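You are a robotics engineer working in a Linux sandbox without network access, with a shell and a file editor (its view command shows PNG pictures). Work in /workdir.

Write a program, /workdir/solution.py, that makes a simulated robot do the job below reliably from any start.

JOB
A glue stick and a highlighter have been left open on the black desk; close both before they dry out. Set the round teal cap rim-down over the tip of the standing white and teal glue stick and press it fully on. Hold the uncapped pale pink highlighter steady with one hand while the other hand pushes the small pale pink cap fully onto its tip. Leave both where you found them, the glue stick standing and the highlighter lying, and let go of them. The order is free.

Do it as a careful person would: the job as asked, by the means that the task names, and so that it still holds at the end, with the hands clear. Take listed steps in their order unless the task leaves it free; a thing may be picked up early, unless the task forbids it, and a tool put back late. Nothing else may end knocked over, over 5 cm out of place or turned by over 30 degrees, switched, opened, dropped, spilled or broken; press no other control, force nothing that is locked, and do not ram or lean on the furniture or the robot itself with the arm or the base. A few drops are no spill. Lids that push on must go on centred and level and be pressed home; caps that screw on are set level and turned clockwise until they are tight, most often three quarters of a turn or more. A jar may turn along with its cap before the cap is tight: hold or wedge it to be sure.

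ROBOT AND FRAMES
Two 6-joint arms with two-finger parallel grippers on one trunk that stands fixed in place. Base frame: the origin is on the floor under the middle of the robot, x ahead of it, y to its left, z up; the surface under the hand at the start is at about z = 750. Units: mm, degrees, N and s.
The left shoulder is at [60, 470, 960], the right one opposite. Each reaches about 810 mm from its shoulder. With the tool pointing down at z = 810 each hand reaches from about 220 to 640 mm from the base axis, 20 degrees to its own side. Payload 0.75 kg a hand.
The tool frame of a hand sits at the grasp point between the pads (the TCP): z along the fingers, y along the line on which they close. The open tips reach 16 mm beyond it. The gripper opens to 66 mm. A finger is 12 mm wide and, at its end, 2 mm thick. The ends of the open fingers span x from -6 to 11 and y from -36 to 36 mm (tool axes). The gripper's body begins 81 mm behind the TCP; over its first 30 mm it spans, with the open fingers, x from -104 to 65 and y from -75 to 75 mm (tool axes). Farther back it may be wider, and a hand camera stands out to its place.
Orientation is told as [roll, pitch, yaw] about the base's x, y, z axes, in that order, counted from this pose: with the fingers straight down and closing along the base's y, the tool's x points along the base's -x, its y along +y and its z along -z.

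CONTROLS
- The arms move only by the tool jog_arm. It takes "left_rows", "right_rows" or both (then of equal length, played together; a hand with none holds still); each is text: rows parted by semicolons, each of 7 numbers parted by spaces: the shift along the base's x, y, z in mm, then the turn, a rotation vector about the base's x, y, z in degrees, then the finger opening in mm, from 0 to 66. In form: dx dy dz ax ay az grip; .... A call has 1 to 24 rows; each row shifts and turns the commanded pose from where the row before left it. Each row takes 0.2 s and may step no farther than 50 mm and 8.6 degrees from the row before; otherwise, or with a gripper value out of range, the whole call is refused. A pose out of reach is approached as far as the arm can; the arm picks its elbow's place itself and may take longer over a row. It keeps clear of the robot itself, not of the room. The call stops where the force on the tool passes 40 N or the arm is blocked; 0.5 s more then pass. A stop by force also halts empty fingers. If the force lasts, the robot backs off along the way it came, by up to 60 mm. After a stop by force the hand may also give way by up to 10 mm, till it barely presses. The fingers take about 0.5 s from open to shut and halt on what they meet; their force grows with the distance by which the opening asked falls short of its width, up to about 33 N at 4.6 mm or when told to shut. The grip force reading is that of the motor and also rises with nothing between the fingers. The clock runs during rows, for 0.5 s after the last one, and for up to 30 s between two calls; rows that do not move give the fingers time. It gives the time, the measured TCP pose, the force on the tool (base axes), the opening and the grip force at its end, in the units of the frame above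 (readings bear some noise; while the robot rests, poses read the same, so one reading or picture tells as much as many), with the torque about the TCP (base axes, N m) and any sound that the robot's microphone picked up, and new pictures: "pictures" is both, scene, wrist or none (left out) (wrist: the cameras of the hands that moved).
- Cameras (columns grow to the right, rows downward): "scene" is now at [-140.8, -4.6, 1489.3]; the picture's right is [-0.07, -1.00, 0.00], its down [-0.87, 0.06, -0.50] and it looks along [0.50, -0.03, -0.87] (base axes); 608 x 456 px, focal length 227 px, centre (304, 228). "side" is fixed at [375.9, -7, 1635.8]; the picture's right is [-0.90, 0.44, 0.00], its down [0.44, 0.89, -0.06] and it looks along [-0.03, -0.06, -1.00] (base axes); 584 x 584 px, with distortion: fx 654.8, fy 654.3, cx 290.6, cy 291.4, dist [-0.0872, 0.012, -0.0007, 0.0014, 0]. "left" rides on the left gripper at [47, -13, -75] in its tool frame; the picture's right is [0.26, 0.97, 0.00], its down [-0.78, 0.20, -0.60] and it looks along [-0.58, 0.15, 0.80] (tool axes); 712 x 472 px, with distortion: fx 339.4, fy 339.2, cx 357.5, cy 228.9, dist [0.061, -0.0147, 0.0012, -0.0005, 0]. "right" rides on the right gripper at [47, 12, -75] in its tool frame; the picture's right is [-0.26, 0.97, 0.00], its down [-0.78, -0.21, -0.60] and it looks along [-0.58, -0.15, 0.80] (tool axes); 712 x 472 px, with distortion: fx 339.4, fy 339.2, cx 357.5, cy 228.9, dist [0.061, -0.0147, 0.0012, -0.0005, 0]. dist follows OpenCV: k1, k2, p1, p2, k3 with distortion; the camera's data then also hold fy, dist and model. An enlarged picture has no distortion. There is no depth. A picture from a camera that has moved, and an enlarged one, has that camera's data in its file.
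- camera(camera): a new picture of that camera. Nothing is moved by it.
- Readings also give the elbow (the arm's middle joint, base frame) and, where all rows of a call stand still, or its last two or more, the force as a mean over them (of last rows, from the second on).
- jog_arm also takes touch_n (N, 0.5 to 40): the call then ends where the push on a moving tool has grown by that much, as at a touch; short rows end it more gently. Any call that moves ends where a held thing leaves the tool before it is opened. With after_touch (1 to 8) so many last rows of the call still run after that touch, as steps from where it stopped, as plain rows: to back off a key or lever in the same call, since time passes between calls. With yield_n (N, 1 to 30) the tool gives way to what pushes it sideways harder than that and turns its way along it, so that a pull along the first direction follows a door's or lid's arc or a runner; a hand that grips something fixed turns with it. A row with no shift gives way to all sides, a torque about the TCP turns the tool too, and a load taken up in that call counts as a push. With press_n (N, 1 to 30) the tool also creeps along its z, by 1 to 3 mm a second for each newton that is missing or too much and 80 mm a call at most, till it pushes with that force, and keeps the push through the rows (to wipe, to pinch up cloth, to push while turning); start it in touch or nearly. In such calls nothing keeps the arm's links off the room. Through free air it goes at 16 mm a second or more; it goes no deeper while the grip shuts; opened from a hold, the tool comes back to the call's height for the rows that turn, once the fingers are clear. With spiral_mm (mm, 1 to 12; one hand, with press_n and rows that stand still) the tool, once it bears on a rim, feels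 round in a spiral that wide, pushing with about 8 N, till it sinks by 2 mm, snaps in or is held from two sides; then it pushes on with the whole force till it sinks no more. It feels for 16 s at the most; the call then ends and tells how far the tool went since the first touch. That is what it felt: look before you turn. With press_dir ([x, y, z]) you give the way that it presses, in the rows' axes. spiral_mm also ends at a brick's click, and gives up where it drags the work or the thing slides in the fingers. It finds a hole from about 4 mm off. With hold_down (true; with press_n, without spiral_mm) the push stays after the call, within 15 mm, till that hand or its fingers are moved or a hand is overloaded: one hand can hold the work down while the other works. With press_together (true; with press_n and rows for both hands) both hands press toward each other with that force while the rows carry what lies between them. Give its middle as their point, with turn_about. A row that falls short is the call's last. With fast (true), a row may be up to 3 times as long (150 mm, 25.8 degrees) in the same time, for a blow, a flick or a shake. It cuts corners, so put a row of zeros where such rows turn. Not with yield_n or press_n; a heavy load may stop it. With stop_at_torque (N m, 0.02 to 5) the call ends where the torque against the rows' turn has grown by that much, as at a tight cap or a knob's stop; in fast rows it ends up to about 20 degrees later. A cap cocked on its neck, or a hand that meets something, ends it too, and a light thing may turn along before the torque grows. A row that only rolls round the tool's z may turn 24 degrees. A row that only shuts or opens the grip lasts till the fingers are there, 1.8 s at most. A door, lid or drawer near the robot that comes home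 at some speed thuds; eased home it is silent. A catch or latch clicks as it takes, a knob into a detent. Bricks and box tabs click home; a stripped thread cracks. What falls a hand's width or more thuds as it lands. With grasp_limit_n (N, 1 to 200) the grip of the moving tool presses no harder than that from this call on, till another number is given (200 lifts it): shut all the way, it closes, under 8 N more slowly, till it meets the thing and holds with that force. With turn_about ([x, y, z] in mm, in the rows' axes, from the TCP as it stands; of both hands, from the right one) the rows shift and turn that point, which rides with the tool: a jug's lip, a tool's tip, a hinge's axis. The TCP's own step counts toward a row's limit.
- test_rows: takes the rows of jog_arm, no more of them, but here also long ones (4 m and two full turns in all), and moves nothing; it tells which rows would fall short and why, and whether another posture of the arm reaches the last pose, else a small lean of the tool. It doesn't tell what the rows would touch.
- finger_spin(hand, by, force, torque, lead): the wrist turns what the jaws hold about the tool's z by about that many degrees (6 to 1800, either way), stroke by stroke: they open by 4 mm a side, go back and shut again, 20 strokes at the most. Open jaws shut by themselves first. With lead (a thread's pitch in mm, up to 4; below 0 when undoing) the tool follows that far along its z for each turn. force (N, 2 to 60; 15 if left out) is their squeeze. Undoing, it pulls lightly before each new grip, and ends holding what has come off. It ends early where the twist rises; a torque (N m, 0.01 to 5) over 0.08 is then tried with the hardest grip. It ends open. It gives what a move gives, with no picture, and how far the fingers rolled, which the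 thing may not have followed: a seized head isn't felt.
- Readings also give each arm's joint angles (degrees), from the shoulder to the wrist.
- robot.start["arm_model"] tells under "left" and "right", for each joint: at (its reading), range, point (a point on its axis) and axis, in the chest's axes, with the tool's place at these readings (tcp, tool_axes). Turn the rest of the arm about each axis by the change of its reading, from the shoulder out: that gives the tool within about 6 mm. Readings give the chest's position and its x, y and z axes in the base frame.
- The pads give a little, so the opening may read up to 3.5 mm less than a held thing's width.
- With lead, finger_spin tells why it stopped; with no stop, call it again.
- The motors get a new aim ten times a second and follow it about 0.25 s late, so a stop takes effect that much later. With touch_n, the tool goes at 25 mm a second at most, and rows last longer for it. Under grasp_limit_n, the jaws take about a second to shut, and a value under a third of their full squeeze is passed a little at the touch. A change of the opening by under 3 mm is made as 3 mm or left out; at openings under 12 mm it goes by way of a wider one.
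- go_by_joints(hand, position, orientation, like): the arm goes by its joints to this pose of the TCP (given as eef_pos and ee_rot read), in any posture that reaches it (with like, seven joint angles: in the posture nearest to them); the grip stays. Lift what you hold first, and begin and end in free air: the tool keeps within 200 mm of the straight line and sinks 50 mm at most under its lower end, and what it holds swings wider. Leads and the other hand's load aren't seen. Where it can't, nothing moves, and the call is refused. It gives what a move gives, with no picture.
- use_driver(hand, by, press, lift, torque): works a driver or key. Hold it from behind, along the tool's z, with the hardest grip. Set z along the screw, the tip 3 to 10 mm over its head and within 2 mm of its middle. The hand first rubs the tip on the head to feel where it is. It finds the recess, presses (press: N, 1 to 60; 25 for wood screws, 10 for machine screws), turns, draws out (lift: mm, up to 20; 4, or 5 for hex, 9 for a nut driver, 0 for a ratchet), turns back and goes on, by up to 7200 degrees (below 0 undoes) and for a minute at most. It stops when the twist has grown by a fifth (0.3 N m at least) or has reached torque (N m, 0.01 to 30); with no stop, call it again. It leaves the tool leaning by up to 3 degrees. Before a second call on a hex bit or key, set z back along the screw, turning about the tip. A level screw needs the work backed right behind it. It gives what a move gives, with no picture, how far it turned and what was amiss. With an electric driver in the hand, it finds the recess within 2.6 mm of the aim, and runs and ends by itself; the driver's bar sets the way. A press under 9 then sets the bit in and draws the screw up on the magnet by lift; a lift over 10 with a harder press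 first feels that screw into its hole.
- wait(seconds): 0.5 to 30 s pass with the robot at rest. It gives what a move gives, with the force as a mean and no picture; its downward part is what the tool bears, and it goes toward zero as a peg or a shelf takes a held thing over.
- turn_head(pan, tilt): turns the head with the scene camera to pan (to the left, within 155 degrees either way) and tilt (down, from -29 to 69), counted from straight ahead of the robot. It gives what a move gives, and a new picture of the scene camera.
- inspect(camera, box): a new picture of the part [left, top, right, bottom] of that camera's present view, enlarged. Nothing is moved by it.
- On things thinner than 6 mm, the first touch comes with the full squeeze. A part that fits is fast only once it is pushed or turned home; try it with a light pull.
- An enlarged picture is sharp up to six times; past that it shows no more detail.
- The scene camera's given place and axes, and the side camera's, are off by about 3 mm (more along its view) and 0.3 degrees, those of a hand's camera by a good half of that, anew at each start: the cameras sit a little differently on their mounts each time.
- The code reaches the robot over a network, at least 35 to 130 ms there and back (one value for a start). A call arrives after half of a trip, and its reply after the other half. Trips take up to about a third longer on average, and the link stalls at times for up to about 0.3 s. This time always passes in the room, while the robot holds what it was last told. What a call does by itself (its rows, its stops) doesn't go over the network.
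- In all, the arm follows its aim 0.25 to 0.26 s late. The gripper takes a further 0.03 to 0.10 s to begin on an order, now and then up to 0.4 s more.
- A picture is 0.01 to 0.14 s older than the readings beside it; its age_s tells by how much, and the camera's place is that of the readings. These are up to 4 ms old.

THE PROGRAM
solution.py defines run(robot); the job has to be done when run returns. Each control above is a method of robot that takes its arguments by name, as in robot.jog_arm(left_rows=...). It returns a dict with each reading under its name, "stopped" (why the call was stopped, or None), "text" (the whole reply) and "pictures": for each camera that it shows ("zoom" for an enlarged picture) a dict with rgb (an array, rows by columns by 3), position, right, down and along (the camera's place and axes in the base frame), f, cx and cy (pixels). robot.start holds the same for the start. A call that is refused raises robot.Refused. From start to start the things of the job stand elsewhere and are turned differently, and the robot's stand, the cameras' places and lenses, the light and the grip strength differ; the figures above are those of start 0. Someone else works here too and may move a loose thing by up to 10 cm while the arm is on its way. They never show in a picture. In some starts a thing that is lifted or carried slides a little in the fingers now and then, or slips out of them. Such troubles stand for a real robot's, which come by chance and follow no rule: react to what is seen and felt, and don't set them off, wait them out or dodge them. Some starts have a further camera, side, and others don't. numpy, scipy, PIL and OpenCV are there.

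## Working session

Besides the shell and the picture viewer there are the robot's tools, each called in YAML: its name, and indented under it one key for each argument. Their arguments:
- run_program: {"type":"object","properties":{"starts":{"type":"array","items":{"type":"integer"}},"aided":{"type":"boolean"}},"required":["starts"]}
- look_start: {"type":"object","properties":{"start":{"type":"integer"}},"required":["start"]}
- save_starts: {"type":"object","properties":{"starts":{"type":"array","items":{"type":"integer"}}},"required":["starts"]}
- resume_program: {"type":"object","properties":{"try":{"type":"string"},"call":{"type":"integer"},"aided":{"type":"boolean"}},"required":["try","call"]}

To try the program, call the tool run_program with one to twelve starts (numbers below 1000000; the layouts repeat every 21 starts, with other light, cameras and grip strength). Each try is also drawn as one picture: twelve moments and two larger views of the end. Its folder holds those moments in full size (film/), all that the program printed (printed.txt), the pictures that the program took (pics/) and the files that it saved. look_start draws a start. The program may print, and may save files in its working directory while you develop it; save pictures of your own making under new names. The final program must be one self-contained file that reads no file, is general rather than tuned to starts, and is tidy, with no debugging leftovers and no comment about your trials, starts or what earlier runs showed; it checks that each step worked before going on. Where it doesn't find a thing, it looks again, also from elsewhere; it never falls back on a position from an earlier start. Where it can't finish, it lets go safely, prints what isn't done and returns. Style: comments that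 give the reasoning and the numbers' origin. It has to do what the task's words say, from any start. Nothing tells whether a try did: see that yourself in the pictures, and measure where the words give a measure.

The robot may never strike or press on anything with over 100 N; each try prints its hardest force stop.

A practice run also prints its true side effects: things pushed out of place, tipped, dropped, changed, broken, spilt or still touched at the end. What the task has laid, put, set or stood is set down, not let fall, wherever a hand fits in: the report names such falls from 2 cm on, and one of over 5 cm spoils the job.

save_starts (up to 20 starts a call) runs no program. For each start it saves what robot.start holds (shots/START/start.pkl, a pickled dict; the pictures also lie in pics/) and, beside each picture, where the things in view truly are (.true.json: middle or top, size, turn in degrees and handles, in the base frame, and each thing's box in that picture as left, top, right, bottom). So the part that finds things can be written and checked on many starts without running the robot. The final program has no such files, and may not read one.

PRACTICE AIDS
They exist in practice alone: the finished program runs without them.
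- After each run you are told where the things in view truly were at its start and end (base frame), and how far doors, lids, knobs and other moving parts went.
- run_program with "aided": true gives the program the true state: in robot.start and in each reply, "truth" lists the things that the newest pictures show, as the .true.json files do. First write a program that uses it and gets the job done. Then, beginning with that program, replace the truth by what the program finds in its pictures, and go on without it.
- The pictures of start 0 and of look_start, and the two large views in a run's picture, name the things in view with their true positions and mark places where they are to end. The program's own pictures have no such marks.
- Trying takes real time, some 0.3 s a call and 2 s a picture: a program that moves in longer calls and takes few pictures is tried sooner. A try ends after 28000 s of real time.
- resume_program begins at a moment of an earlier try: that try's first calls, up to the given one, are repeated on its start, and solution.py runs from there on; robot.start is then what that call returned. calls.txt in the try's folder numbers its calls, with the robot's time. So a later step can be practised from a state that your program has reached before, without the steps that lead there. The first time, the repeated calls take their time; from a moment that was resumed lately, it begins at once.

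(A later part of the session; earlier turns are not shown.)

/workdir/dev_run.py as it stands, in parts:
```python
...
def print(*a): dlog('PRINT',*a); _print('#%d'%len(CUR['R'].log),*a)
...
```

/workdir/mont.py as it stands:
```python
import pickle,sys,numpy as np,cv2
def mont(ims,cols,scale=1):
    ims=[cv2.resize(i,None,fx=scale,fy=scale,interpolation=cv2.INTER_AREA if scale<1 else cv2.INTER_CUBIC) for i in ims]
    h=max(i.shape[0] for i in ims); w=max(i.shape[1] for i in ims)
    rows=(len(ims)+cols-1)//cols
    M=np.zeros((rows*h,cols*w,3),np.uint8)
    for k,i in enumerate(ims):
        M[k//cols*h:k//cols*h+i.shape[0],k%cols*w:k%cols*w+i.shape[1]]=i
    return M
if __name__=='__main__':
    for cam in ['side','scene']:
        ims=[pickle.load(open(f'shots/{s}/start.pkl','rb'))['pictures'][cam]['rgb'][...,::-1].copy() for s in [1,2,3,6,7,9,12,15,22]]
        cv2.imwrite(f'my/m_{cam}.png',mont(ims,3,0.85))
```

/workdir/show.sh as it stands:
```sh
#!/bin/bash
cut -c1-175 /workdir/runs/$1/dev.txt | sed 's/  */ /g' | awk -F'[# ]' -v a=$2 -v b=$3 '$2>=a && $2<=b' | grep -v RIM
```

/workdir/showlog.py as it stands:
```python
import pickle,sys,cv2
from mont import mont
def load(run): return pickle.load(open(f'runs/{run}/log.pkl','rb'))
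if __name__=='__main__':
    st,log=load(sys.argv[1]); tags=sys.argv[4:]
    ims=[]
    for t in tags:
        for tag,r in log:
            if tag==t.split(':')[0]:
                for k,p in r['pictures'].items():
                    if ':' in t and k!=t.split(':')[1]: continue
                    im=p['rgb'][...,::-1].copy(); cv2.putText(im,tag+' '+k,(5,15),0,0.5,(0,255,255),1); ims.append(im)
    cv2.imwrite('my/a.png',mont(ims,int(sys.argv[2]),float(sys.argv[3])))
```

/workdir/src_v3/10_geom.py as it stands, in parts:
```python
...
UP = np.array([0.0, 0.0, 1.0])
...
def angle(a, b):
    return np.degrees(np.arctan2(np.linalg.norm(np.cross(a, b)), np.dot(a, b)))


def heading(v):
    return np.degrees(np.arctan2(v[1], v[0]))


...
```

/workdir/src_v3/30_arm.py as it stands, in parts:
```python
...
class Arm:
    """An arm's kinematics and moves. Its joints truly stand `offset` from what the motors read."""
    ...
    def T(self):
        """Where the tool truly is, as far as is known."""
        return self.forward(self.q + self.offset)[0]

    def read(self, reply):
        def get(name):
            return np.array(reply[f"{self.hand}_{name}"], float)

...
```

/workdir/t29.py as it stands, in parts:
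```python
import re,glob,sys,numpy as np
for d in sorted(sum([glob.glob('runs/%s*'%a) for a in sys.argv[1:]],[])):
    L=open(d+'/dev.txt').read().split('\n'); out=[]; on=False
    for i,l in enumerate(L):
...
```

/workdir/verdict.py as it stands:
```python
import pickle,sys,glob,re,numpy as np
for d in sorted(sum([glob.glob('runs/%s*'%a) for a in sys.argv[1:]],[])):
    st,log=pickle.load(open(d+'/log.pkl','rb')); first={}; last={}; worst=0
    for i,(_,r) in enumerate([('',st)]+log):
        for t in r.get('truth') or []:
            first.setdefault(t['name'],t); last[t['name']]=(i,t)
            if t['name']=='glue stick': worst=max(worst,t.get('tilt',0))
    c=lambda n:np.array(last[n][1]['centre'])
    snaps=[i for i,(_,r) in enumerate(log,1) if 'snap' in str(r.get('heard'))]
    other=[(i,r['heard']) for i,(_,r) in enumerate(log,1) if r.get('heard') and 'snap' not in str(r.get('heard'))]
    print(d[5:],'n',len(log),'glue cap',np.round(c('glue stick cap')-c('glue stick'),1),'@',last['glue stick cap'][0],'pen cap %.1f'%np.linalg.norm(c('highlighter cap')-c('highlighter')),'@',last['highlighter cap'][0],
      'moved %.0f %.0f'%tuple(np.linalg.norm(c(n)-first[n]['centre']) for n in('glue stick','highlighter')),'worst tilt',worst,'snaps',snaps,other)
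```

run_program:
  starts: [16,17,18,19,20,21,22,25]
  aided: true

```text
start 16: the program ran to its end; ended at 187 s after 225 calls; force stops 0; side effects: none; picture: runs/025_start16/film.png
truly, at the start (base frame, mm): glue stick middle [380.0, 44.0, 791.0], turned 20.0 degrees; highlighter middle [329.0, -81.0, 756.0], turned -45.0 degrees; highlighter cap middle [382.0, -71.0, 768.0], turned -135.0 degrees; glue stick cap middle [488.0, 78.0, 767.0], turned -135.0 degrees; bead bracelet middle [520.0, -200.0, 755.0], turned -135.0 degrees; review notepad middle [443.0, -305.0, 752.0], turned -134.0 degrees; flower ruler middle [513.0, -266.0, 751.0], turned -134.0 degrees; reading sticker middle [574.0, -158.0, 750.0], turned -135.0 degrees; bouquet sticker middle [573.0, -242.0, 750.0], turned -135.0 degrees; blossom note pack middle [626.0, -105.0, 751.0], turned -135.0 degrees; chilli sticker sheet middle [367.0, -395.0, 750.0], its own corners [[345.0, -289.0, 750.0], [260.0, -377.0, 751.0], [389.0, -502.0, 750.0], [474.0, -413.0, 750.0]], 100% lying open; library card sticker middle [612.0, -203.0, 750.0], turned -135.0 degrees; dark rose sticker middle [540.0, -349.0, 750.0], turned -135.0 degrees; cushion sticker middle [511.0, -387.0, 750.0], turned -135.0 degrees; coffee sticker middle [669.0, -146.0, 751.0], turned -135.0 degrees; tube cap middle [351.0, -457.0, 764.0], turned 42.0 degrees
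truly, at the end (base frame, mm): glue stick middle [380.0, 43.0, 791.0], turned 21.0 degrees; highlighter middle [332.0, -77.0, 756.0], turned -45.0 degrees; chilli sticker sheet middle [367.0, -395.0, 750.0], its own corners [[345.0, -289.0, 750.0], [260.0, -377.0, 751.0], [389.0, -502.0, 750.0], [474.0, -413.0, 750.0]], 100% lying open; tube cap middle [351.0, -457.0, 764.0], turned 42.0 degrees; eye patch sachet middle [272.0, -463.0, 754.0], turned -130.0 degrees; review notepad middle [443.0, -305.0, 752.0], turned -134.0 degrees; hand cream tube middle [388.0, -499.0, 760.0], turned 42.0 degrees; cushion sticker middle [511.0, -387.0, 750.0], turned -135.0 degrees; flower ruler middle [513.0, -266.0, 751.0], turned -134.0 degrees; face mask sachet middle [216.0, -533.0, 751.0], turned -133.0 degrees; lip mask sachet middle [359.0, -549.0, 752.0], turned -134.0 degrees; dark rose sticker middle [540.0, -349.0, 750.0], turned -135.0 degrees; glue stick cap middle [380.0, 43.0, 830.0], turned -100.0 degrees; bead bracelet middle [520.0, -200.0, 755.0], turned -135.0 degrees; index tab pack middle [487.0, -520.0, 751.0], turned -136.0 degrees; tweezer arm middle [538.0, -443.0, 754.0], turned to -0.0 degrees (shut 0.0, open 3.0)
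truly, parts that move: tweezer arm turns from 0 (shut) to 3 (open) degrees: -0 at the start, -0 to -0 on the way, -0 at the end; ink pad lid turns from 0 (shut) to 180 (open) degrees: 180 at the start, 180 to 180 on the way, 180 at the end
real 329s cpu 40s

start 17: the program ran to its end; ended at 321 s after 342 calls; force stops 0; side effects: none; picture: runs/025_start17/film.png
truly, at the start (base frame, mm): glue stick middle [358.0, 13.0, 791.0], turned 108.0 degrees; highlighter middle [329.0, -81.0, 756.0], turned -45.0 degrees; highlighter cap middle [382.0, -71.0, 768.0], turned -135.0 degrees; bead bracelet middle [520.0, -200.0, 755.0], turned -135.0 degrees; review notepad middle [443.0, -305.0, 752.0], turned -134.0 degrees; glue stick cap middle [488.0, 78.0, 767.0], turned -135.0 degrees; flower ruler middle [513.0, -266.0, 751.0], turned -134.0 degrees; reading sticker middle [574.0, -158.0, 750.0], turned -135.0 degrees; bouquet sticker middle [573.0, -241.0, 750.0], turned -135.0 degrees; chilli sticker sheet middle [367.0, -395.0, 750.0], its own corners [[345.0, -289.0, 750.0], [260.0, -377.0, 751.0], [389.0, -501.0, 750.0], [474.0, -413.0, 750.0]], 100% lying open; blossom note pack middle [626.0, -104.0, 751.0], turned -135.0 degrees; library card sticker middle [613.0, -203.0, 750.0], turned -135.0 degrees; dark rose sticker middle [540.0, -349.0, 750.0], turned -135.0 degrees; cushion sticker middle [511.0, -387.0, 750.0], turned -135.0 degrees; tube cap middle [351.0, -457.0, 764.0], turned 42.0 degrees; coffee sticker middle [669.0, -146.0, 751.0], turned -135.0 degrees
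truly, at the end (base frame, mm): glue stick middle [357.0, 12.0, 791.0], turned 109.0 degrees; highlighter middle [333.0, -83.0, 756.0], turned -45.0 degrees; chilli sticker sheet middle [367.0, -395.0, 750.0], its own corners [[345.0, -289.0, 750.0], [260.0, -377.0, 751.0], [389.0, -501.0, 750.0], [474.0, -413.0, 750.0]], 100% lying open; tube cap middle [351.0, -457.0, 764.0], turned 42.0 degrees; review notepad middle [443.0, -305.0, 752.0], turned -134.0 degrees; eye patch sachet middle [272.0, -463.0, 754.0], turned -130.0 degrees; hand cream tube middle [388.0, -499.0, 760.0], turned 42.0 degrees; flower ruler middle [513.0, -266.0, 751.0], turned -134.0 degrees; cushion sticker middle [511.0, -387.0, 750.0], turned -135.0 degrees; face mask sachet middle [216.0, -533.0, 751.0], turned -133.0 degrees; lip mask sachet middle [359.0, -549.0, 752.0], turned -134.0 degrees; dark rose sticker middle [540.0, -349.0, 750.0], turned -135.0 degrees; bead bracelet middle [520.0, -200.0, 755.0], turned -135.0 degrees; index tab pack middle [487.0, -520.0, 751.0], turned -136.0 degrees; tweezer arm middle [538.0, -443.0, 754.0], turned to -0.0 degrees (shut 0.0, open 3.0); tweezers middle [540.0, -449.0, 751.0], turned -42.0 degrees
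truly, parts that move: tweezer arm turns from 0 (shut) to 3 (open) degrees: -0 at the start, -0 to -0 on the way, -0 at the end
#193 Beginning anew: the highlighter slipped out of the right hand.
real 496s cpu 67s

start 18: the program ran to its end; ended at 178 s after 194 calls; force stops 0; side effects: none; picture: runs/025_start18/film.png
truly, at the start (base frame, mm): glue stick middle [375.0, 18.0, 791.0], turned -151.0 degrees; highlighter middle [364.0, -116.0, 756.0], turned -45.0 degrees; highlighter cap middle [417.0, -106.0, 768.0], turned -135.0 degrees; glue stick cap middle [523.0, 43.0, 767.0], turned -135.0 degrees; review notepad middle [479.0, -340.0, 752.0], turned -134.0 degrees; bead bracelet middle [556.0, -236.0, 755.0], turned -135.0 degrees; flower ruler middle [548.0, -302.0, 751.0], turned -134.0 degrees; chilli sticker sheet middle [402.0, -430.0, 750.0], its own corners [[381.0, -324.0, 750.0], [295.0, -413.0, 751.0], [424.0, -537.0, 750.0], [510.0, -448.0, 750.0]], 100% lying open; reading sticker middle [610.0, -193.0, 750.0], turned -135.0 degrees; bouquet sticker middle [608.0, -277.0, 750.0], turned -135.0 degrees; tube cap middle [387.0, -492.0, 764.0], turned 42.0 degrees; dark rose sticker middle [576.0, -384.0, 750.0], turned -135.0 degrees; cushion sticker middle [547.0, -422.0, 750.0], turned -135.0 degrees; library card sticker middle [648.0, -238.0, 750.0], turned -135.0 degrees; eye patch sachet middle [307.0, -498.0, 754.0], turned -130.0 degrees; blossom note pack middle [662.0, -140.0, 751.0], turned -135.0 degrees
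truly, at the end (base frame, mm): glue stick middle [376.0, 19.0, 791.0], turned -151.0 degrees; highlighter middle [365.0, -114.0, 756.0], turned -45.0 degrees; chilli sticker sheet middle [402.0, -430.0, 750.0], its own corners [[381.0, -324.0, 750.0], [295.0, -413.0, 751.0], [424.0, -537.0, 750.0], [510.0, -448.0, 750.0]], 100% lying open; tube cap middle [387.0, -492.0, 764.0], turned 42.0 degrees; eye patch sachet middle [307.0, -498.0, 754.0], turned -130.0 degrees; review notepad middle [479.0, -340.0, 752.0], turned -134.0 degrees; hand cream tube middle [424.0, -534.0, 760.0], turned 42.0 degrees; flower ruler middle [548.0, -302.0, 751.0], turned -134.0 degrees; face mask sachet middle [251.0, -568.0, 751.0], turned -133.0 degrees; glue stick cap middle [376.0, 19.0, 830.0], turned -152.0 degrees; cushion sticker middle [547.0, -422.0, 750.0], turned -135.0 degrees; bead bracelet middle [556.0, -236.0, 755.0], turned -135.0 degrees; lip mask sachet middle [394.0, -584.0, 752.0], turned -134.0 degrees; dark rose sticker middle [576.0, -384.0, 750.0], turned -135.0 degrees; highlighter cap middle [416.0, -63.0, 756.0], turned -35.0 degrees; index tab pack middle [522.0, -556.0, 751.0], turned -136.0 degrees
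truly, parts that move: tweezer arm turns from 0 (shut) to 3 (open) degrees: -0 at the start, -0 to -0 on the way, -0 at the end
real 299s cpu 36s

start 19: the program ran to its end; ended at 284 s after 300 calls; force stops 0; side effects: none; picture: runs/025_start19/film.png
truly, at the start (base frame, mm): glue stick middle [445.0, 59.0, 791.0], turned -36.0 degrees; highlighter middle [364.0, -116.0, 756.0], turned -45.0 degrees; glue stick cap middle [523.0, 42.0, 767.0], turned -135.0 degrees; highlighter cap middle [417.0, -106.0, 768.0], turned -135.0 degrees
truly, at the end (base frame, mm): glue stick middle [446.0, 59.0, 791.0], turned -35.0 degrees; highlighter middle [365.0, -115.0, 756.0], turned -45.0 degrees; chilli sticker sheet middle [402.0, -430.0, 750.0], its own corners [[381.0, -324.0, 750.0], [295.0, -413.0, 751.0], [424.0, -537.0, 750.0], [510.0, -448.0, 750.0]], 100% lying open; tube cap middle [387.0, -492.0, 764.0], turned 42.0 degrees; eye patch sachet middle [307.0, -498.0, 754.0], turned -130.0 degrees; review notepad middle [478.0, -340.0, 752.0], turned -134.0 degrees; hand cream tube middle [424.0, -534.0, 760.0], turned 42.0 degrees; glue stick cap middle [446.0, 59.0, 830.0], turned -165.0 degrees; face mask sachet middle [251.0, -568.0, 751.0], turned -133.0 degrees; flower ruler middle [548.0, -302.0, 751.0], turned -134.0 degrees; cushion sticker middle [547.0, -422.0, 750.0], turned -135.0 degrees; bead bracelet middle [556.0, -236.0, 755.0], turned -135.0 degrees; lip mask sachet middle [394.0, -584.0, 752.0], turned -134.0 degrees; dark rose sticker middle [576.0, -384.0, 750.0], turned -135.0 degrees; highlighter cap middle [415.0, -64.0, 756.0], turned 127.0 degrees; index tab pack middle [522.0, -556.0, 751.0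], turned -136.0 degrees
truly, parts that move: tweezer arm turns from 0 (shut) to 3 (open) degrees: -0 at the start, -0 to -0 on the way, -0 at the end; ink pad lid turns from 0 (shut) to 180 (open) degrees: 180 at the start, 180 to 180 on the way, 180 at the end
#52 Beginning anew: the pink cap has been moved.
#98 Beginning anew: the teal cap is not where it was.
real 454s cpu 62s

start 20: the program ran to its end; ended at 180 s after 194 calls; force stops 0; side effects: none; picture: runs/025_start20/film.png
truly, at the start (base frame, mm): glue stick middle [439.0, 67.0, 791.0], turned 56.0 degrees; highlighter middle [364.0, -116.0, 756.0], turned -45.0 degrees; highlighter cap middle [417.0, -106.0, 768.0], turned -135.0 degrees; bead bracelet middle [556.0, -236.0, 755.0], turned -135.0 degrees; glue stick cap middle [523.0, 42.0, 767.0], turned -135.0 degrees; review notepad middle [478.0, -340.0, 752.0], turned -134.0 degrees; flower ruler middle [548.0, -302.0, 751.0], turned -134.0 degrees; reading sticker middle [610.0, -194.0, 750.0], turned -135.0 degrees; bouquet sticker middle [608.0, -277.0, 750.0], turned -135.0 degrees; chilli sticker sheet middle [402.0, -430.0, 750.0], its own corners [[381.0, -324.0, 750.0], [295.0, -413.0, 751.0], [424.0, -537.0, 750.0], [510.0, -448.0, 750.0]], 100% lying open; blossom note pack middle [662.0, -140.0, 751.0], turned -135.0 degrees; library card sticker middle [648.0, -239.0, 750.0], turned -135.0 degrees; dark rose sticker middle [576.0, -384.0, 750.0], turned -135.0 degrees; cushion sticker middle [547.0, -422.0, 750.0], turned -135.0 degrees; tube cap middle [387.0, -492.0, 764.0], turned 42.0 degrees; coffee sticker middle [705.0, -181.0, 751.0], turned -135.0 degrees
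truly, at the end (base frame, mm): glue stick middle [438.0, 68.0, 791.0], turned 56.0 degrees; highlighter middle [365.0, -114.0, 756.0], turned -45.0 degrees; chilli sticker sheet middle [402.0, -430.0, 750.0], its own corners [[381.0, -324.0, 750.0], [295.0, -413.0, 751.0], [424.0, -537.0, 750.0], [510.0, -448.0, 750.0]], 100% lying open; eye patch sachet middle [307.0, -498.0, 754.0], turned -130.0 degrees; tube cap middle [387.0, -492.0, 764.0], turned 42.0 degrees; review notepad middle [478.0, -340.0, 752.0], turned -134.0 degrees; glue stick cap middle [438.0, 68.0, 830.0], turned -162.0 degrees; hand cream tube middle [424.0, -534.0, 760.0], turned 42.0 degrees; face mask sachet middle [251.0, -568.0, 751.0], turned -133.0 degrees; flower ruler middle [548.0, -302.0, 751.0], turned -134.0 degrees; cushion sticker middle [547.0, -422.0, 750.0], turned -135.0 degrees; bead bracelet middle [556.0, -236.0, 755.0], turned -135.0 degrees; lip mask sachet middle [394.0, -584.0, 752.0], turned -134.0 degrees; dark rose sticker middle [576.0, -384.0, 750.0], turned -135.0 degrees; highlighter cap middle [415.0, -63.0, 756.0], turned 132.0 degrees; index tab pack middle [522.0, -556.0, 751.0], turned -136.0 degrees
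truly, parts that move: tweezer arm turns from 0 (shut) to 3 (open) degrees: -0 at the start, -0 to -0 on the way, -0 at the end; ink pad lid turns from 0 (shut) to 180 (open) degrees: 180 at the start, 180 to 180 on the way, 180 at the end
real 301s cpu 41s

start 21: the program ran to its end; ended at 477 s after 501 calls; force stops 0; side effects: none; picture: runs/025_start21/film.png
truly, at the start (base frame, mm): glue stick middle [494.0, -74.0, 791.0], turned 92.0 degrees; highlighter middle [364.0, -116.0, 756.0], turned -45.0 degrees; highlighter cap middle [417.0, -106.0, 768.0], turned -135.0 degrees; review notepad middle [478.0, -340.0, 752.0], turned -134.0 degrees; glue stick cap middle [523.0, 42.0, 767.0], turned -135.0 degrees; bead bracelet middle [556.0, -236.0, 755.0], turned -135.0 degrees; flower ruler middle [548.0, -302.0, 751.0], turned -134.0 degrees; chilli sticker sheet middle [402.0, -430.0, 750.0], its own corners [[381.0, -324.0, 750.0], [295.0, -413.0, 751.0], [424.0, -537.0, 750.0], [510.0, -448.0, 750.0]], 100% lying open; reading sticker middle [610.0, -194.0, 750.0], turned -135.0 degrees; bouquet sticker middle [608.0, -277.0, 750.0], turned -135.0 degrees; tube cap middle [387.0, -492.0, 764.0], turned 42.0 degrees
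truly, at the end (base frame, mm): glue stick middle [495.0, -74.0, 791.0], turned 92.0 degrees; highlighter middle [385.0, -100.0, 756.0], turned -46.0 degrees; chilli sticker sheet middle [402.0, -430.0, 750.0], its own corners [[381.0, -324.0, 750.0], [295.0, -413.0, 751.0], [424.0, -537.0, 750.0], [510.0, -448.0, 750.0]], 100% lying open; review notepad middle [478.0, -340.0, 752.0], turned -134.0 degrees; tube cap middle [387.0, -492.0, 764.0], turned 42.0 degrees; eye patch sachet middle [307.0, -498.0, 754.0], turned -130.0 degrees; hand cream tube middle [424.0, -534.0, 760.0], turned 42.0 degrees; flower ruler middle [548.0, -302.0, 751.0], turned -134.0 degrees; glue stick cap middle [495.0, -74.0, 830.0], turned -166.0 degrees; face mask sachet middle [251.0, -568.0, 751.0], turned -133.0 degrees; cushion sticker middle [547.0, -422.0, 750.0], turned -135.0 degrees; bead bracelet middle [556.0, -236.0, 755.0], turned -135.0 degrees; dark rose sticker middle [576.0, -384.0, 750.0], turned -135.0 degrees; lip mask sachet middle [394.0, -584.0, 752.0], turned -134.0 degrees; highlighter cap middle [436.0, -50.0, 756.0], turned 131.0 degrees; bouquet sticker middle [608.0, -277.0, 750.0], turned -135.0 degrees
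truly, parts that move: tweezer arm turns from 0 (shut) to 3 (open) degrees: -0 at the start, -0 to -0 on the way, -0 at the end
#209 Beginning anew: the highlighter slipped out of the right hand.
#280 Beginning anew: the highlighter slipped out of the right hand.
#351 Beginning anew: the highlighter slipped out of the right hand.
real 720s cpu 85s

start 22: the program ran to its end; ended at 863 s after 858 calls; force stops 0; side effects: highlighter was pushed out of place; picture: runs/025_start22/film.png
truly, at the start (base frame, mm): glue stick middle [454.0, -28.0, 791.0], turned 95.0 degrees; highlighter middle [329.0, -81.0, 756.0], turned -45.0 degrees; glue stick cap middle [488.0, 78.0, 767.0], turned -135.0 degrees; highlighter cap middle [382.0, -71.0, 768.0], turned -135.0 degrees; review notepad middle [443.0, -305.0, 752.0], turned -134.0 degrees; bead bracelet middle [520.0, -200.0, 755.0], turned -135.0 degrees; flower ruler middle [513.0, -266.0, 751.0], turned -134.0 degrees; chilli sticker sheet middle [367.0, -395.0, 750.0], its own corners [[345.0, -289.0, 750.0], [260.0, -377.0, 751.0], [389.0, -501.0, 750.0], [474.0, -413.0, 750.0]], 100% lying open; reading sticker middle [574.0, -158.0, 750.0], turned -135.0 degrees; blossom note pack middle [626.0, -104.0, 751.0], turned -135.0 degrees; bouquet sticker middle [573.0, -241.0, 750.0], turned -135.0 degrees; tube cap middle [351.0, -457.0, 764.0], turned 42.0 degrees; dark rose sticker middle [540.0, -349.0, 750.0], turned -135.0 degrees; eye patch sachet middle [272.0, -463.0, 754.0], turned -130.0 degrees; cushion sticker middle [511.0, -387.0, 750.0], turned -135.0 degrees; torn sticker middle [684.0, -16.0, 750.0], turned -123.0 degrees
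truly, at the end (base frame, mm): glue stick middle [453.0, -27.0, 791.0], turned 95.0 degrees; highlighter middle [391.0, 22.0, 756.0], turned -125.0 degrees; chilli sticker sheet middle [367.0, -395.0, 750.0], its own corners [[345.0, -289.0, 750.0], [260.0, -377.0, 751.0], [389.0, -501.0, 750.0], [474.0, -413.0, 750.0]], 100% lying open; tube cap middle [351.0, -457.0, 764.0], turned 42.0 degrees; eye patch sachet middle [272.0, -463.0, 754.0], turned -130.0 degrees; review notepad middle [443.0, -305.0, 752.0], turned -134.0 degrees; hand cream tube middle [388.0, -499.0, 760.0], turned 42.0 degrees; face mask sachet middle [216.0, -533.0, 751.0], turned -133.0 degrees; cushion sticker middle [511.0, -387.0, 750.0], turned -135.0 degrees; lip mask sachet middle [359.0, -549.0, 752.0], turned -134.0 degrees; flower ruler middle [513.0, -266.0, 751.0], turned -134.0 degrees; dark rose sticker middle [540.0, -349.0, 750.0], turned -135.0 degrees; highlighter cap middle [398.0, -79.0, 768.0], turned -138.0 degrees; bead bracelet middle [520.0, -200.0, 755.0], turned -135.0 degrees; index tab pack middle [487.0, -520.0, 751.0], turned -136.0 degrees; tweezer arm middle [538.0, -443.0, 754.0], turned to -0.0 degrees (shut 0.0, open 3.0)
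truly, parts that move: tweezer arm turns from 0 (shut) to 3 (open) degrees: -0 at the start, -0 to -0 on the way, -0 at the end; ink pad lid turns from 0 (shut) to 180 (open) degrees: 180 at the start, 180 to 180 on the way, 180 at the end
#127 Beginning anew: the highlighter slipped out of the right hand.
#195 Beginning anew: the highlighter slipped out of the right hand.
#269 Beginning anew: the highlighter slipped out of the right hand.
#386 Beginning anew: the pink cap does not snap home.
#480 Beginning anew: the highlighter slipped out of the right hand.
#562 Beginning anew: there is no safe way to bring the pink cap to the highlighter.
#657 Beginning anew: there is no safe way to stand the highlighter up.
#765 Beginning anew: there is no safe way to bring the pink cap to the highlighter.
#818 Beginning anew: there is no safe way to bring the highlighter back.
#823 Beginning anew: there is no safe way to bring the highlighter back.
#828 Beginning anew: there is no safe way to bring the highlighter back.
#833 Beginning anew: there is no safe way to bring the highlighter back.
#838 Beginning anew: there is no safe way to bring the highlighter back.
#843 Beginning anew: there is no safe way to bring the highlighter back.
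#848 Beginning anew: there is no safe way to bring the highlighter back.
#853 Beginning anew: there is no safe way to bring the highlighter back.
#858 Not done: the highlighter is not closed.
#858 Not done: the highlighter does not lie in its place.
real 1333s cpu 190s

start 25: the program ran to its end; ended at 407 s after 485 calls; force stops 0; side effects: none; picture: runs/025_start25/film.png
truly, at the start (base frame, mm): glue stick middle [418.0, 16.0, 791.0], turned 38.0 degrees; highlighter middle [364.0, -116.0, 756.0], turned -45.0 degrees; highlighter cap middle [417.0, -106.0, 768.0], turned -135.0 degrees; bead bracelet middle [556.0, -236.0, 755.0], turned -135.0 degrees; review notepad middle [479.0, -340.0, 752.0], turned -134.0 degrees; flower ruler middle [548.0, -302.0, 751.0], turned -134.0 degrees; reading sticker middle [610.0, -193.0, 750.0], turned -135.0 degrees; glue stick cap middle [523.0, 43.0, 767.0], turned -135.0 degrees; bouquet sticker middle [608.0, -277.0, 750.0], turned -135.0 degrees; chilli sticker sheet middle [402.0, -430.0, 750.0], its own corners [[381.0, -324.0, 750.0], [295.0, -413.0, 751.0], [424.0, -537.0, 750.0], [510.0, -448.0, 750.0]], 100% lying open; blossom note pack middle [662.0, -140.0, 751.0], turned -135.0 degrees; library card sticker middle [648.0, -238.0, 750.0], turned -135.0 degrees; dark rose sticker middle [576.0, -384.0, 750.0], turned -135.0 degrees; cushion sticker middle [547.0, -422.0, 750.0], turned -135.0 degrees; tube cap middle [387.0, -492.0, 764.0], turned 42.0 degrees; coffee sticker middle [705.0, -181.0, 751.0], turned -135.0 degrees
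truly, at the end (base frame, mm): glue stick middle [419.0, 15.0, 791.0], turned 44.0 degrees; highlighter middle [366.0, -116.0, 756.0], turned -45.0 degrees; chilli sticker sheet middle [402.0, -430.0, 750.0], its own corners [[381.0, -324.0, 750.0], [295.0, -413.0, 751.0], [424.0, -537.0, 750.0], [510.0, -448.0, 750.0]], 100% lying open; tube cap middle [387.0, -492.0, 764.0], turned 42.0 degrees; review notepad middle [479.0, -340.0, 752.0], turned -134.0 degrees; eye patch sachet middle [307.0, -498.0, 754.0], turned -130.0 degrees; hand cream tube middle [424.0, -534.0, 760.0], turned 42.0 degrees; flower ruler middle [548.0, -302.0, 751.0], turned -134.0 degrees; face mask sachet middle [251.0, -568.0, 751.0], turned -133.0 degrees; cushion sticker middle [547.0, -422.0, 750.0], turned -135.0 degrees; bead bracelet middle [556.0, -236.0, 755.0], turned -135.0 degrees; lip mask sachet middle [394.0, -584.0, 752.0], turned -134.0 degrees; dark rose sticker middle [576.0, -384.0, 750.0], turned -135.0 degrees; highlighter cap middle [416.0, -65.0, 756.0], turned -47.0 degrees; glue stick cap middle [419.0, 15.0, 830.0], turned -90.0 degrees; tweezer arm middle [574.0, -479.0, 754.0], turned to -0.0 degrees (shut 0.0, open 3.0)
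truly, parts that move: ink pad lid turns from 0 (shut) to 180 (open) degrees: 180 at the start, 180 to 180 on the way, 180 at the end; tweezer arm turns from 0 (shut) to 3 (open) degrees: -0 at the start, -0 to -0 on the way, -0 at the end
real 695s cpu 86s
```

```bash
cd /workdir && OMP_NUM_THREADS=1 python3 verdict.py 025 | cut -c1-260; ./show.sh 025_start22 108 128
```

```text
025_start16 n 225 glue cap [ 0.  0. 39.] @ 225 pen cap 70.7 @ 220 moved 1 5 worst tilt 5 snaps [90, 194] []
025_start17 n 342 glue cap [ 0.  0. 39.] @ 342 pen cap 72.1 @ 337 moved 1 4 worst tilt 2 snaps [78, 312] []
025_start18 n 194 glue cap [ 0.  0. 39.] @ 194 pen cap 72.1 @ 194 moved 1 2 worst tilt 1 snaps [68, 164] []
025_start19 n 300 glue cap [ 0.  0. 39.] @ 300 pen cap 71.4 @ 300 moved 1 1 worst tilt 5 snaps [170, 270] []
025_start20 n 194 glue cap [ 0.  0. 39.] @ 194 pen cap 71.4 @ 194 moved 1 2 worst tilt 1 snaps [65, 164] []
025_start21 n 501 glue cap [ 0.  0. 39.] @ 501 pen cap 71.4 @ 501 moved 1 26 worst tilt 4 snaps [151, 472] []
025_start22 n 858 glue cap [ 0.  0. 39.] @ 812 pen cap 102.0 @ 858 moved 1 120 worst tilt 0 snaps [73] []
025_start25 n 485 glue cap [ 0.  0. 39.] @ 485 pen cap 71.4 @ 485 moved 1 2 worst tilt 4 snaps [301, 453] []
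#108 l swung [572.5 157.9 872.8] q [31.6 38.5 71. -0.5 48.6 3.3] off [-0.6 0.7 -0.7 2. -2.2 -4.2] t 92.6
#109 l go [573.3 158.9 824.4] err [-2.1 0.9 4.4 -0.1 0. -0.3] F [ 3.4 -1.4 6. ] gap 10.9 
#109 > pick right highlighter
#110 r grip 32.0 gap 32.0 0.1
#110 > travel right
#112 r swung [344.7 -69.8 862.9] q [55.2 29.1 87.1 -1.7 56.9 11.1] off [0. 0. 0. 0. 0. 0.] t 97.5
#112 > watch
#113 s glue stick ok 0.82 n75 [-0. 0.2 -0.1] [ 0.1 -0.4 -0.4] doubt [1.6 0.2] err [5.3 2.1 7.4] tilt 0
#114 s highlighter ok 0.97 n295 [-0. -0.1 -0.9] [-0.3 -0.2 0.1] doubt [1.5 0.3] err [4.2 2.4 0. ] tilt 90
#115 r go [347.6 -63.3 867.1] err [-0.4 0.7 -0.8 -0.1 -0.1 0.1] F [-11.1 -16.7 -0.4] gap 32.0 
#116 r highlighter ok 0.99 n202 [-2.7 -2.5 -3.7] [-1. -1. -2.6] doubt [30.4 6.2] err [4.1 2.3 0. ] tilt 90
#117 r go [353.6 -56.5 823.8] err [ 1.1 2.9 2.5 0.6 -0. -0.1] F [4.8 3.6 6. ] gap 32.0 
#118 r go [353.1 -59. 820.5] err [ 0.6 0.4 -0.7 -0.1 -0.4 0.4] F [2.7 2.8 3.5] gap 32.0 
#119 r highlighter ok 0.97 n221 [-0.4 0.5 -3.3] [0. 0.1 0.3] doubt [4.3 1.4] err [4.1 2.2 0. ] tilt 90
#120 r go [354.8 -57.9 796.8] err [-0.1 -0.9 0.2 -0.2 -0.2 0.2] F [2.7 5.1 5.6] gap 32.0 
#121 r highlighter ok 0.93 n222 [-0.1 -0.1 0.1] [ 0. -0. 0.1] doubt [2.1 1. ] err [4. 2.2 0. ] tilt 90
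#122 r go [355.4 -59. 766.2] err [-2.2 -4.7 -2.6 -0.4 0.4 -0.3] F [ -8. -11. 5.6] gap 32.0 
#123 r go [357.5 -53.8 767.9] err [-0.2 0.5 -1. 0.3 0.2 0. ] F [-11.5 -16.7 3.7] gap 32.0 
#124 r highlighter ok 0.94 n206 [ 0.3 -0.2 -1. ] [-0. 0.3 0.1] doubt [2. 0.8] err [4.1 2.2 0. ] tilt 90
#125 r grip 0 gap 10.9 23.0
#126 r highlighter ok 0.94 n176 [ 0.2 -0.4 -0.4] [0.1 0.7 0.2] doubt [2.8 2.1] err [ 4.3 2.7 -0. ] tilt 90
#126 > bring right
#126 > travel right
#127 !! None stopped in row 5 (right hand): the held thing left the tool; the commanded pose is now the measured one
#127 PRINT Beginning anew: the highlighter slipped out of the right hand.
#127 > recover
#128 r grip 45 gap 44.9 0.1
#128 > travel right
```

View /workdir/runs/025_start22/film.png

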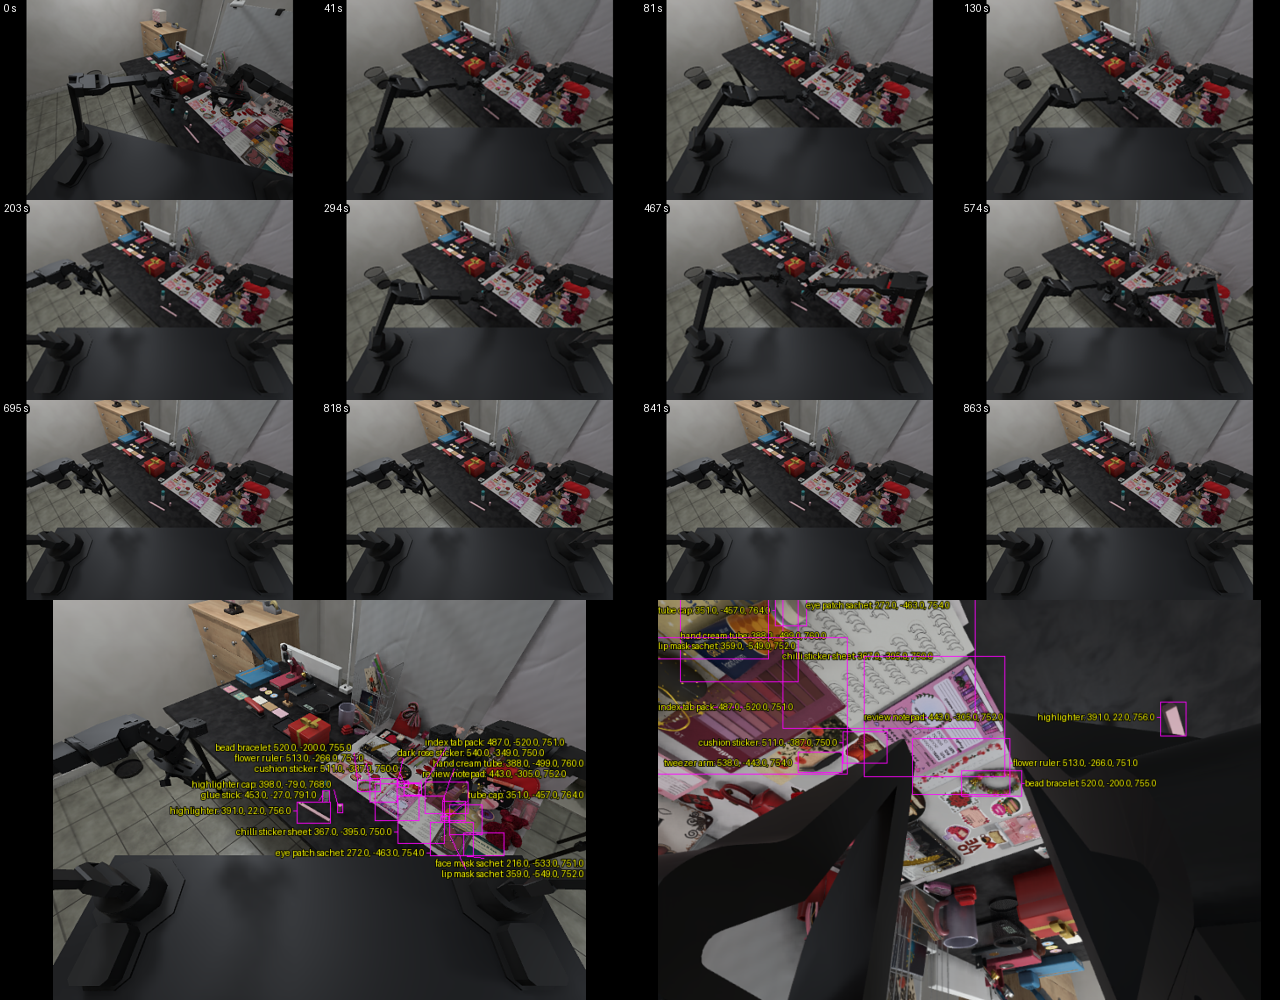

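```bash
cd /workdir && cat > t31.py <<'E'
from devlib import *
import re
# every grasp of the highlighter: where it lay between the pads, and what came of it
for d in sorted(sum([glob.glob('runs/%s*'%a) for a in sys.argv[1:]],[])):
    st,log=load(d[5:]); L=open(d+'/dev.txt').read().split('\n'); mount={h:None for h in('left','right')}
    class F: start=st
    arms={h:Arm(F,h) for h in mount}; cur=None
    for k,l in enumerate(L):
        m=re.match(r'#(\d+) > pick (\w+) (.*)',l)
        if m: cur=m.group(2,3)
        m=re.match(r'#(\d+)\s+[lr] grip 0 gap ([\d.]+) ([\d.]+)',l)
        if m and cur and cur[1]=='highlighter':
            n=int(m.group(1)); h=cur[0]; out=[]
            for i in range(n,min(n+25,len(log))):
                r=log[i][1]
                if r.get('stopped') : out.append('SLIP#%d %s row%s of %d'%(i+1,r['call'][0][:3],re.findall(r'row (\d+)',r['stopped']),r['call'][1].get(h+'_rows','').count(';')+1)); break
                for f in r.get('fits',[]):
                    if f['thing']=='highlighter' and f['cam']==h and len(out)<2:
                        P=arms[h].mount@f['C']; a=P[:3,2]; p=P[:3,3]+a*(3-P[0,3])/a[0]
                        out.append('z%.1f hold%.0f ax%.0f roll%.0f'%(p[2],(p-P[:3,3])@a,angle(a,-UP),(heading(P[:3,:3].T@[0,1,0])+45)%90-45))
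                if len(out)==2: break
            print(d[5:].replace('_start',' '),'#%d'%n,h[0],'gap',m.group(2),'F',m.group(3),'|',' | '.join(out))
E
OMP_NUM_THREADS=1 python3 t31.py 021 022 023 025
```

```text
021 3 #274 r gap 10.8 F 31.6 | z11.9 hold-18 ax98 roll0 | z11.8 hold-18 ax98 roll1
021 3 #350 r gap 10.8 F 32.1 | z11.7 hold-20 ax98 roll0 | z12.9 hold-21 ax94 roll1
021 5 #109 r gap 10.9 F 29.1 | z11.8 hold-19 ax98 roll-1 | z11.9 hold-19 ax98 roll-0
021 6 #168 r gap 11.2 F 24.7 | z11.2 hold-20 ax98 roll1 | z11.4 hold-20 ax98 roll1
021 7 #199 r gap 10.8 F 33.0 | z12.8 hold-20 ax98 roll-1 | z12.8 hold-20 ax98 roll-0
021 7 #280 r gap 10.8 F 33.0 | z13.4 hold-16 ax99 roll-0 | z13.7 hold-16 ax95 roll0
021 7 #362 r gap 10.8 F 33.3 | z12.9 hold-20 ax98 roll0 | z13.2 hold-20 ax96 roll0
021 7 #440 r gap 10.8 F 32.7 | z12.7 hold-19 ax98 roll0 | SLIP#442 jog row['6'] of 19
021 7 #503 r gap 10.8 F 33.0 | z13.1 hold-21 ax98 roll-0 | z14.2 hold-22 ax93 roll1
021 7 #577 r gap 10.8 F 33.0 | z12.9 hold-18 ax98 roll-0 | z13.2 hold-18 ax95 roll1
021 9 #220 r gap 10.8 F 33.0 | z11.8 hold-19 ax99 roll-0 | z11.7 hold-19 ax99 roll0
021 9 #290 r gap 10.8 F 33.0 | z11.5 hold-21 ax98 roll-0 | z11.4 hold-21 ax98 roll0
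021 9 #362 r gap 10.8 F 33.0 | z11.5 hold-20 ax98 roll-0 | z11.6 hold-19 ax96 roll0
021 9 #447 r gap 10.8 F 32.6 | z12.0 hold-21 ax98 roll-1 | SLIP#449 jog row['5'] of 12
021 9 #505 r gap 10.8 F 32.8 | z11.5 hold-20 ax98 roll-0 | z11.4 hold-20 ax98 roll0
021 9 #584 r gap 10.8 F 32.9 | z11.1 hold-19 ax99 roll0 | z11.1 hold-19 ax99 roll1
022 10 #145 r gap 11.1 F 23.5 | z11.5 hold-21 ax98 roll-0 | z12.1 hold-21 ax98 roll0
022 8 #204 r gap 10.7 F 29.0 | z11.9 hold-20 ax99 roll-0 | z11.8 hold-21 ax99 roll0
022 8 #372 r gap 10.7 F 28.7 | z10.8 hold-20 ax99 roll0 | z12.3 hold-21 ax96 roll2
022 9 #163 r gap 10.8 F 32.8 | z11.2 hold-19 ax98 roll-0 | z10.8 hold-19 ax98 roll0
023 11 #284 r gap 10.8 F 32.0 | z11.9 hold-18 ax98 roll-0 | z12.5 hold-19 ax98 roll0
023 12 #127 r gap 10.8 F 33.4 | z11.5 hold-19 ax99 roll-0 | z10.7 hold-19 ax98 roll-1
023 13 #186 r gap 10.9 F 32.9 | z11.1 hold-21 ax99 roll-0 | z11.6 hold-21 ax99 roll0
023 14 #353 r gap 10.8 F 32.9 | z12.0 hold-18 ax98 roll-1 | z12.9 hold-19 ax98 roll-0
023 15 #178 r gap 10.9 F 32.7 | z12.8 hold-18 ax98 roll0 | z13.2 hold-18 ax98 roll0
023 7 #132 r gap 10.8 F 33.2 | z13.2 hold-18 ax98 roll-0 | z13.6 hold-18 ax98 roll-0
025 16 #146 r gap 10.8 F 33.5 | z12.7 hold-19 ax98 roll-0 | z13.4 hold-18 ax98 roll-0
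025 17 #191 r gap 10.9 F 24.6 | z12.8 hold-20 ax98 roll-1 | SLIP#193 jog row['6'] of 11
025 17 #260 r gap 10.9 F 24.9 | z12.3 hold-21 ax98 roll-0 | z13.5 hold-21 ax93 roll0
025 18 #121 r gap 10.8 F 33.3 | z12.7 hold-18 ax99 roll-0 | z13.7 hold-18 ax97 roll-0
025 19 #227 r gap 11.0 F 23.8 | z11.2 hold-20 ax98 roll-1 | z11.4 hold-20 ax98 roll0
025 20 #115 r gap 10.8 F 32.8 | z11.7 hold-19 ax98 roll-1 | z12.5 hold-19 ax98 roll-0
025 21 #207 r gap 10.8 F 33.5 | z13.3 hold-19 ax98 roll-1 | SLIP#209 jog row['6'] of 6
025 21 #278 r gap 10.8 F 32.3 | z12.9 hold-18 ax98 roll-0 | SLIP#280 jog row['5'] of 6
025 21 #349 r gap 10.8 F 32.8 | z13.0 hold-19 ax98 roll-0 | SLIP#351 jog row['5'] of 6
025 21 #424 r gap 10.8 F 32.9 | z13.2 hold-20 ax98 roll-0 | z13.2 hold-20 ax98 roll0
025 22 #125 r gap 10.9 F 23.0 | z11.1 hold-18 ax98 roll-0 | SLIP#127 jog row['5'] of 8
025 22 #193 r gap 10.9 F 23.0 | z11.1 hold-18 ax98 roll-1 | SLIP#195 jog row['7'] of 7
025 22 #267 r gap 10.9 F 23.3 | z11.0 hold-20 ax98 roll-0 | SLIP#269 jog row['5'] of 6
025 22 #338 r gap 10.9 F 22.6 | z13.7 hold-18 ax98 roll-1 | z14.1 hold-18 ax98 roll-0
025 22 #476 r gap 10.9 F 23.6 | z13.4 hold-18 ax99 roll-0 | SLIP#480 go_ row[] of 1
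025 22 #545 l gap 10.9 F 22.8 | z10.1 hold-20 ax82 roll-0 | z10.0 hold-19 ax82 roll-0
025 22 #656 l gap 10.9 F 23.0 | z10.2 hold-19 ax82 roll-0 | z10.3 hold-19 ax82 roll-0
025 22 #748 l gap 10.9 F 23.3 | z11.0 hold-18 ax82 roll-0 | z10.8 hold-18 ax82 roll-1
025 25 #406 r gap 10.8 F 32.9 | z12.7 hold-21 ax98 roll-1 | z13.4 hold-20 ax98 roll-0
```

```bash
cd /workdir && sed -n 124,128p runs/025_start22/calls.txt | cut -c1-420; cat > solution.py <<'E'
import numpy as np
def run(robot):
    for k in range(14):
        r=robot.jog_arm(right_rows="0 0 10 0 0 0 0",pictures="wrist")
        t=[t for t in r.get('truth',[]) if t['name']=='highlighter']
        print(k,r['clock'],np.round(r['right_eef_pos']),r['right_finger_gap'],r['right_gripper_force'],r['stopped'],r.get('heard'),[(x['centre'],x.get('tilt'),x['yaw']) for x in t])
        if r['right_finger_gap']<5: break
E
```

```text
124 105.4 s inspect
125 106.9 s jog_arm
126 107.0 s inspect
127 110.3 s jog_arm
128 111.7 s jog_arm
```

resume_program:
  try: "025_start22"
  call: 126
  aided: true

```text
start 22: the program ran to its end; ended at 115 s after 10 calls; force stops 0; side effects: highlighter/cap is still touched; picture: runs/026_start22/film.png
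truly, at the start (base frame, mm): glue stick middle [454.0, -28.0, 791.0], turned 95.0 degrees; highlighter middle [329.0, -81.0, 756.0], turned -45.0 degrees; glue stick cap middle [488.0, 78.0, 767.0], turned -135.0 degrees; highlighter cap middle [382.0, -71.0, 768.0], turned -135.0 degrees; review notepad middle [443.0, -305.0, 752.0], turned -134.0 degrees; bead bracelet middle [520.0, -200.0, 755.0], turned -135.0 degrees; flower ruler middle [513.0, -266.0, 751.0], turned -134.0 degrees; chilli sticker sheet middle [367.0, -395.0, 750.0], its own corners [[345.0, -289.0, 750.0], [260.0, -377.0, 751.0], [389.0, -501.0, 750.0], [474.0, -413.0, 750.0]], 100% lying open; reading sticker middle [574.0, -158.0, 750.0], turned -135.0 degrees; blossom note pack middle [626.0, -104.0, 751.0], turned -135.0 degrees; bouquet sticker middle [573.0, -241.0, 750.0], turned -135.0 degrees; tube cap middle [351.0, -457.0, 764.0], turned 42.0 degrees; dark rose sticker middle [540.0, -349.0, 750.0], turned -135.0 degrees; eye patch sachet middle [272.0, -463.0, 754.0], turned -130.0 degrees; cushion sticker middle [511.0, -387.0, 750.0], turned -135.0 degrees; torn sticker middle [684.0, -16.0, 750.0], turned -123.0 degrees
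truly, at the end (base frame, mm): glue stick middle [453.0, -27.0, 791.0], turned 95.0 degrees; highlighter middle [347.0, -88.0, 756.0], turned -151.0 degrees; highlighter cap middle [566.0, 159.0, 805.0], turned -122.0 degrees; glue stick cap middle [453.0, -27.0, 830.0], turned -120.0 degrees; torn sticker middle [684.0, -16.0, 750.0], turned -123.0 degrees; bead bracelet middle [520.0, -200.0, 755.0], turned -135.0 degrees; reading sticker middle [574.0, -158.0, 750.0], turned -135.0 degrees; box lid middle [799.0, 43.0, 847.0], turned -135.0 degrees; gift box middle [799.0, 43.0, 798.0], turned -135.0 degrees; blossom note pack middle [626.0, -104.0, 751.0], turned -135.0 degrees; review notepad middle [443.0, -305.0, 752.0], turned -134.0 degrees; flower ruler middle [513.0, -266.0, 751.0], turned -134.0 degrees; bouquet sticker middle [573.0, -241.0, 750.0], turned -135.0 degrees; library card sticker middle [613.0, -203.0, 750.0], turned -135.0 degrees; ink pad middle [887.0, 123.0, 757.0], turned -45.0 degrees; coffee sticker middle [669.0, -146.0, 751.0], turned -135.0 degrees
truly, parts that move: tweezer arm turns from 0 (shut) to 3 (open) degrees: -0 at the start, -0 to -0 on the way, -0 at the end
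0 107.8 [351. -58. 771.] 10.9 23.5 None None [([328.0, -83.0, 758.0], 91, -45.0)]
1 108.6 [349. -60. 771.] 11.6 22.2 None None [([325.0, -86.0, 757.0], 90, -45.0)]
2 109.4 [348. -60. 778.] 10.9 23.3 None None [([324.0, -86.0, 764.0], 90, -45.0)]
3 110.2 [348. -61. 787.] 10.9 22.7 None None [([324.0, -86.0, 773.0], 90, -45.0)]
4 111.0 [348. -60. 797.] 10.9 22.6 None None [([324.0, -86.0, 783.0], 90, -45.0)]
5 111.8 [348. -59. 807.] 10.9 22.9 None None [([325.0, -85.0, 793.0], 90, -45.0)]
6 112.6 [349. -59. 817.] 10.9 23.2 None None [([325.0, -84.0, 803.0], 90, -45.0)]
7 113.4 [349. -59. 827.] 10.9 22.8 None None [([325.0, -84.0, 813.0], 90, -45.0)]
8 114.2 [350. -58. 838.] 12.2 0.0 None None [([330.0, -80.0, 781.0], 72, -36.0)]
9 115.2 [350. -57. 840.] 0.0 17.8 stopped in row 1 (right hand): the held thing left the tool; the commanded pose is now the measured one None [([347.0, -88.0, 756.0], 90, -151.0)]
```

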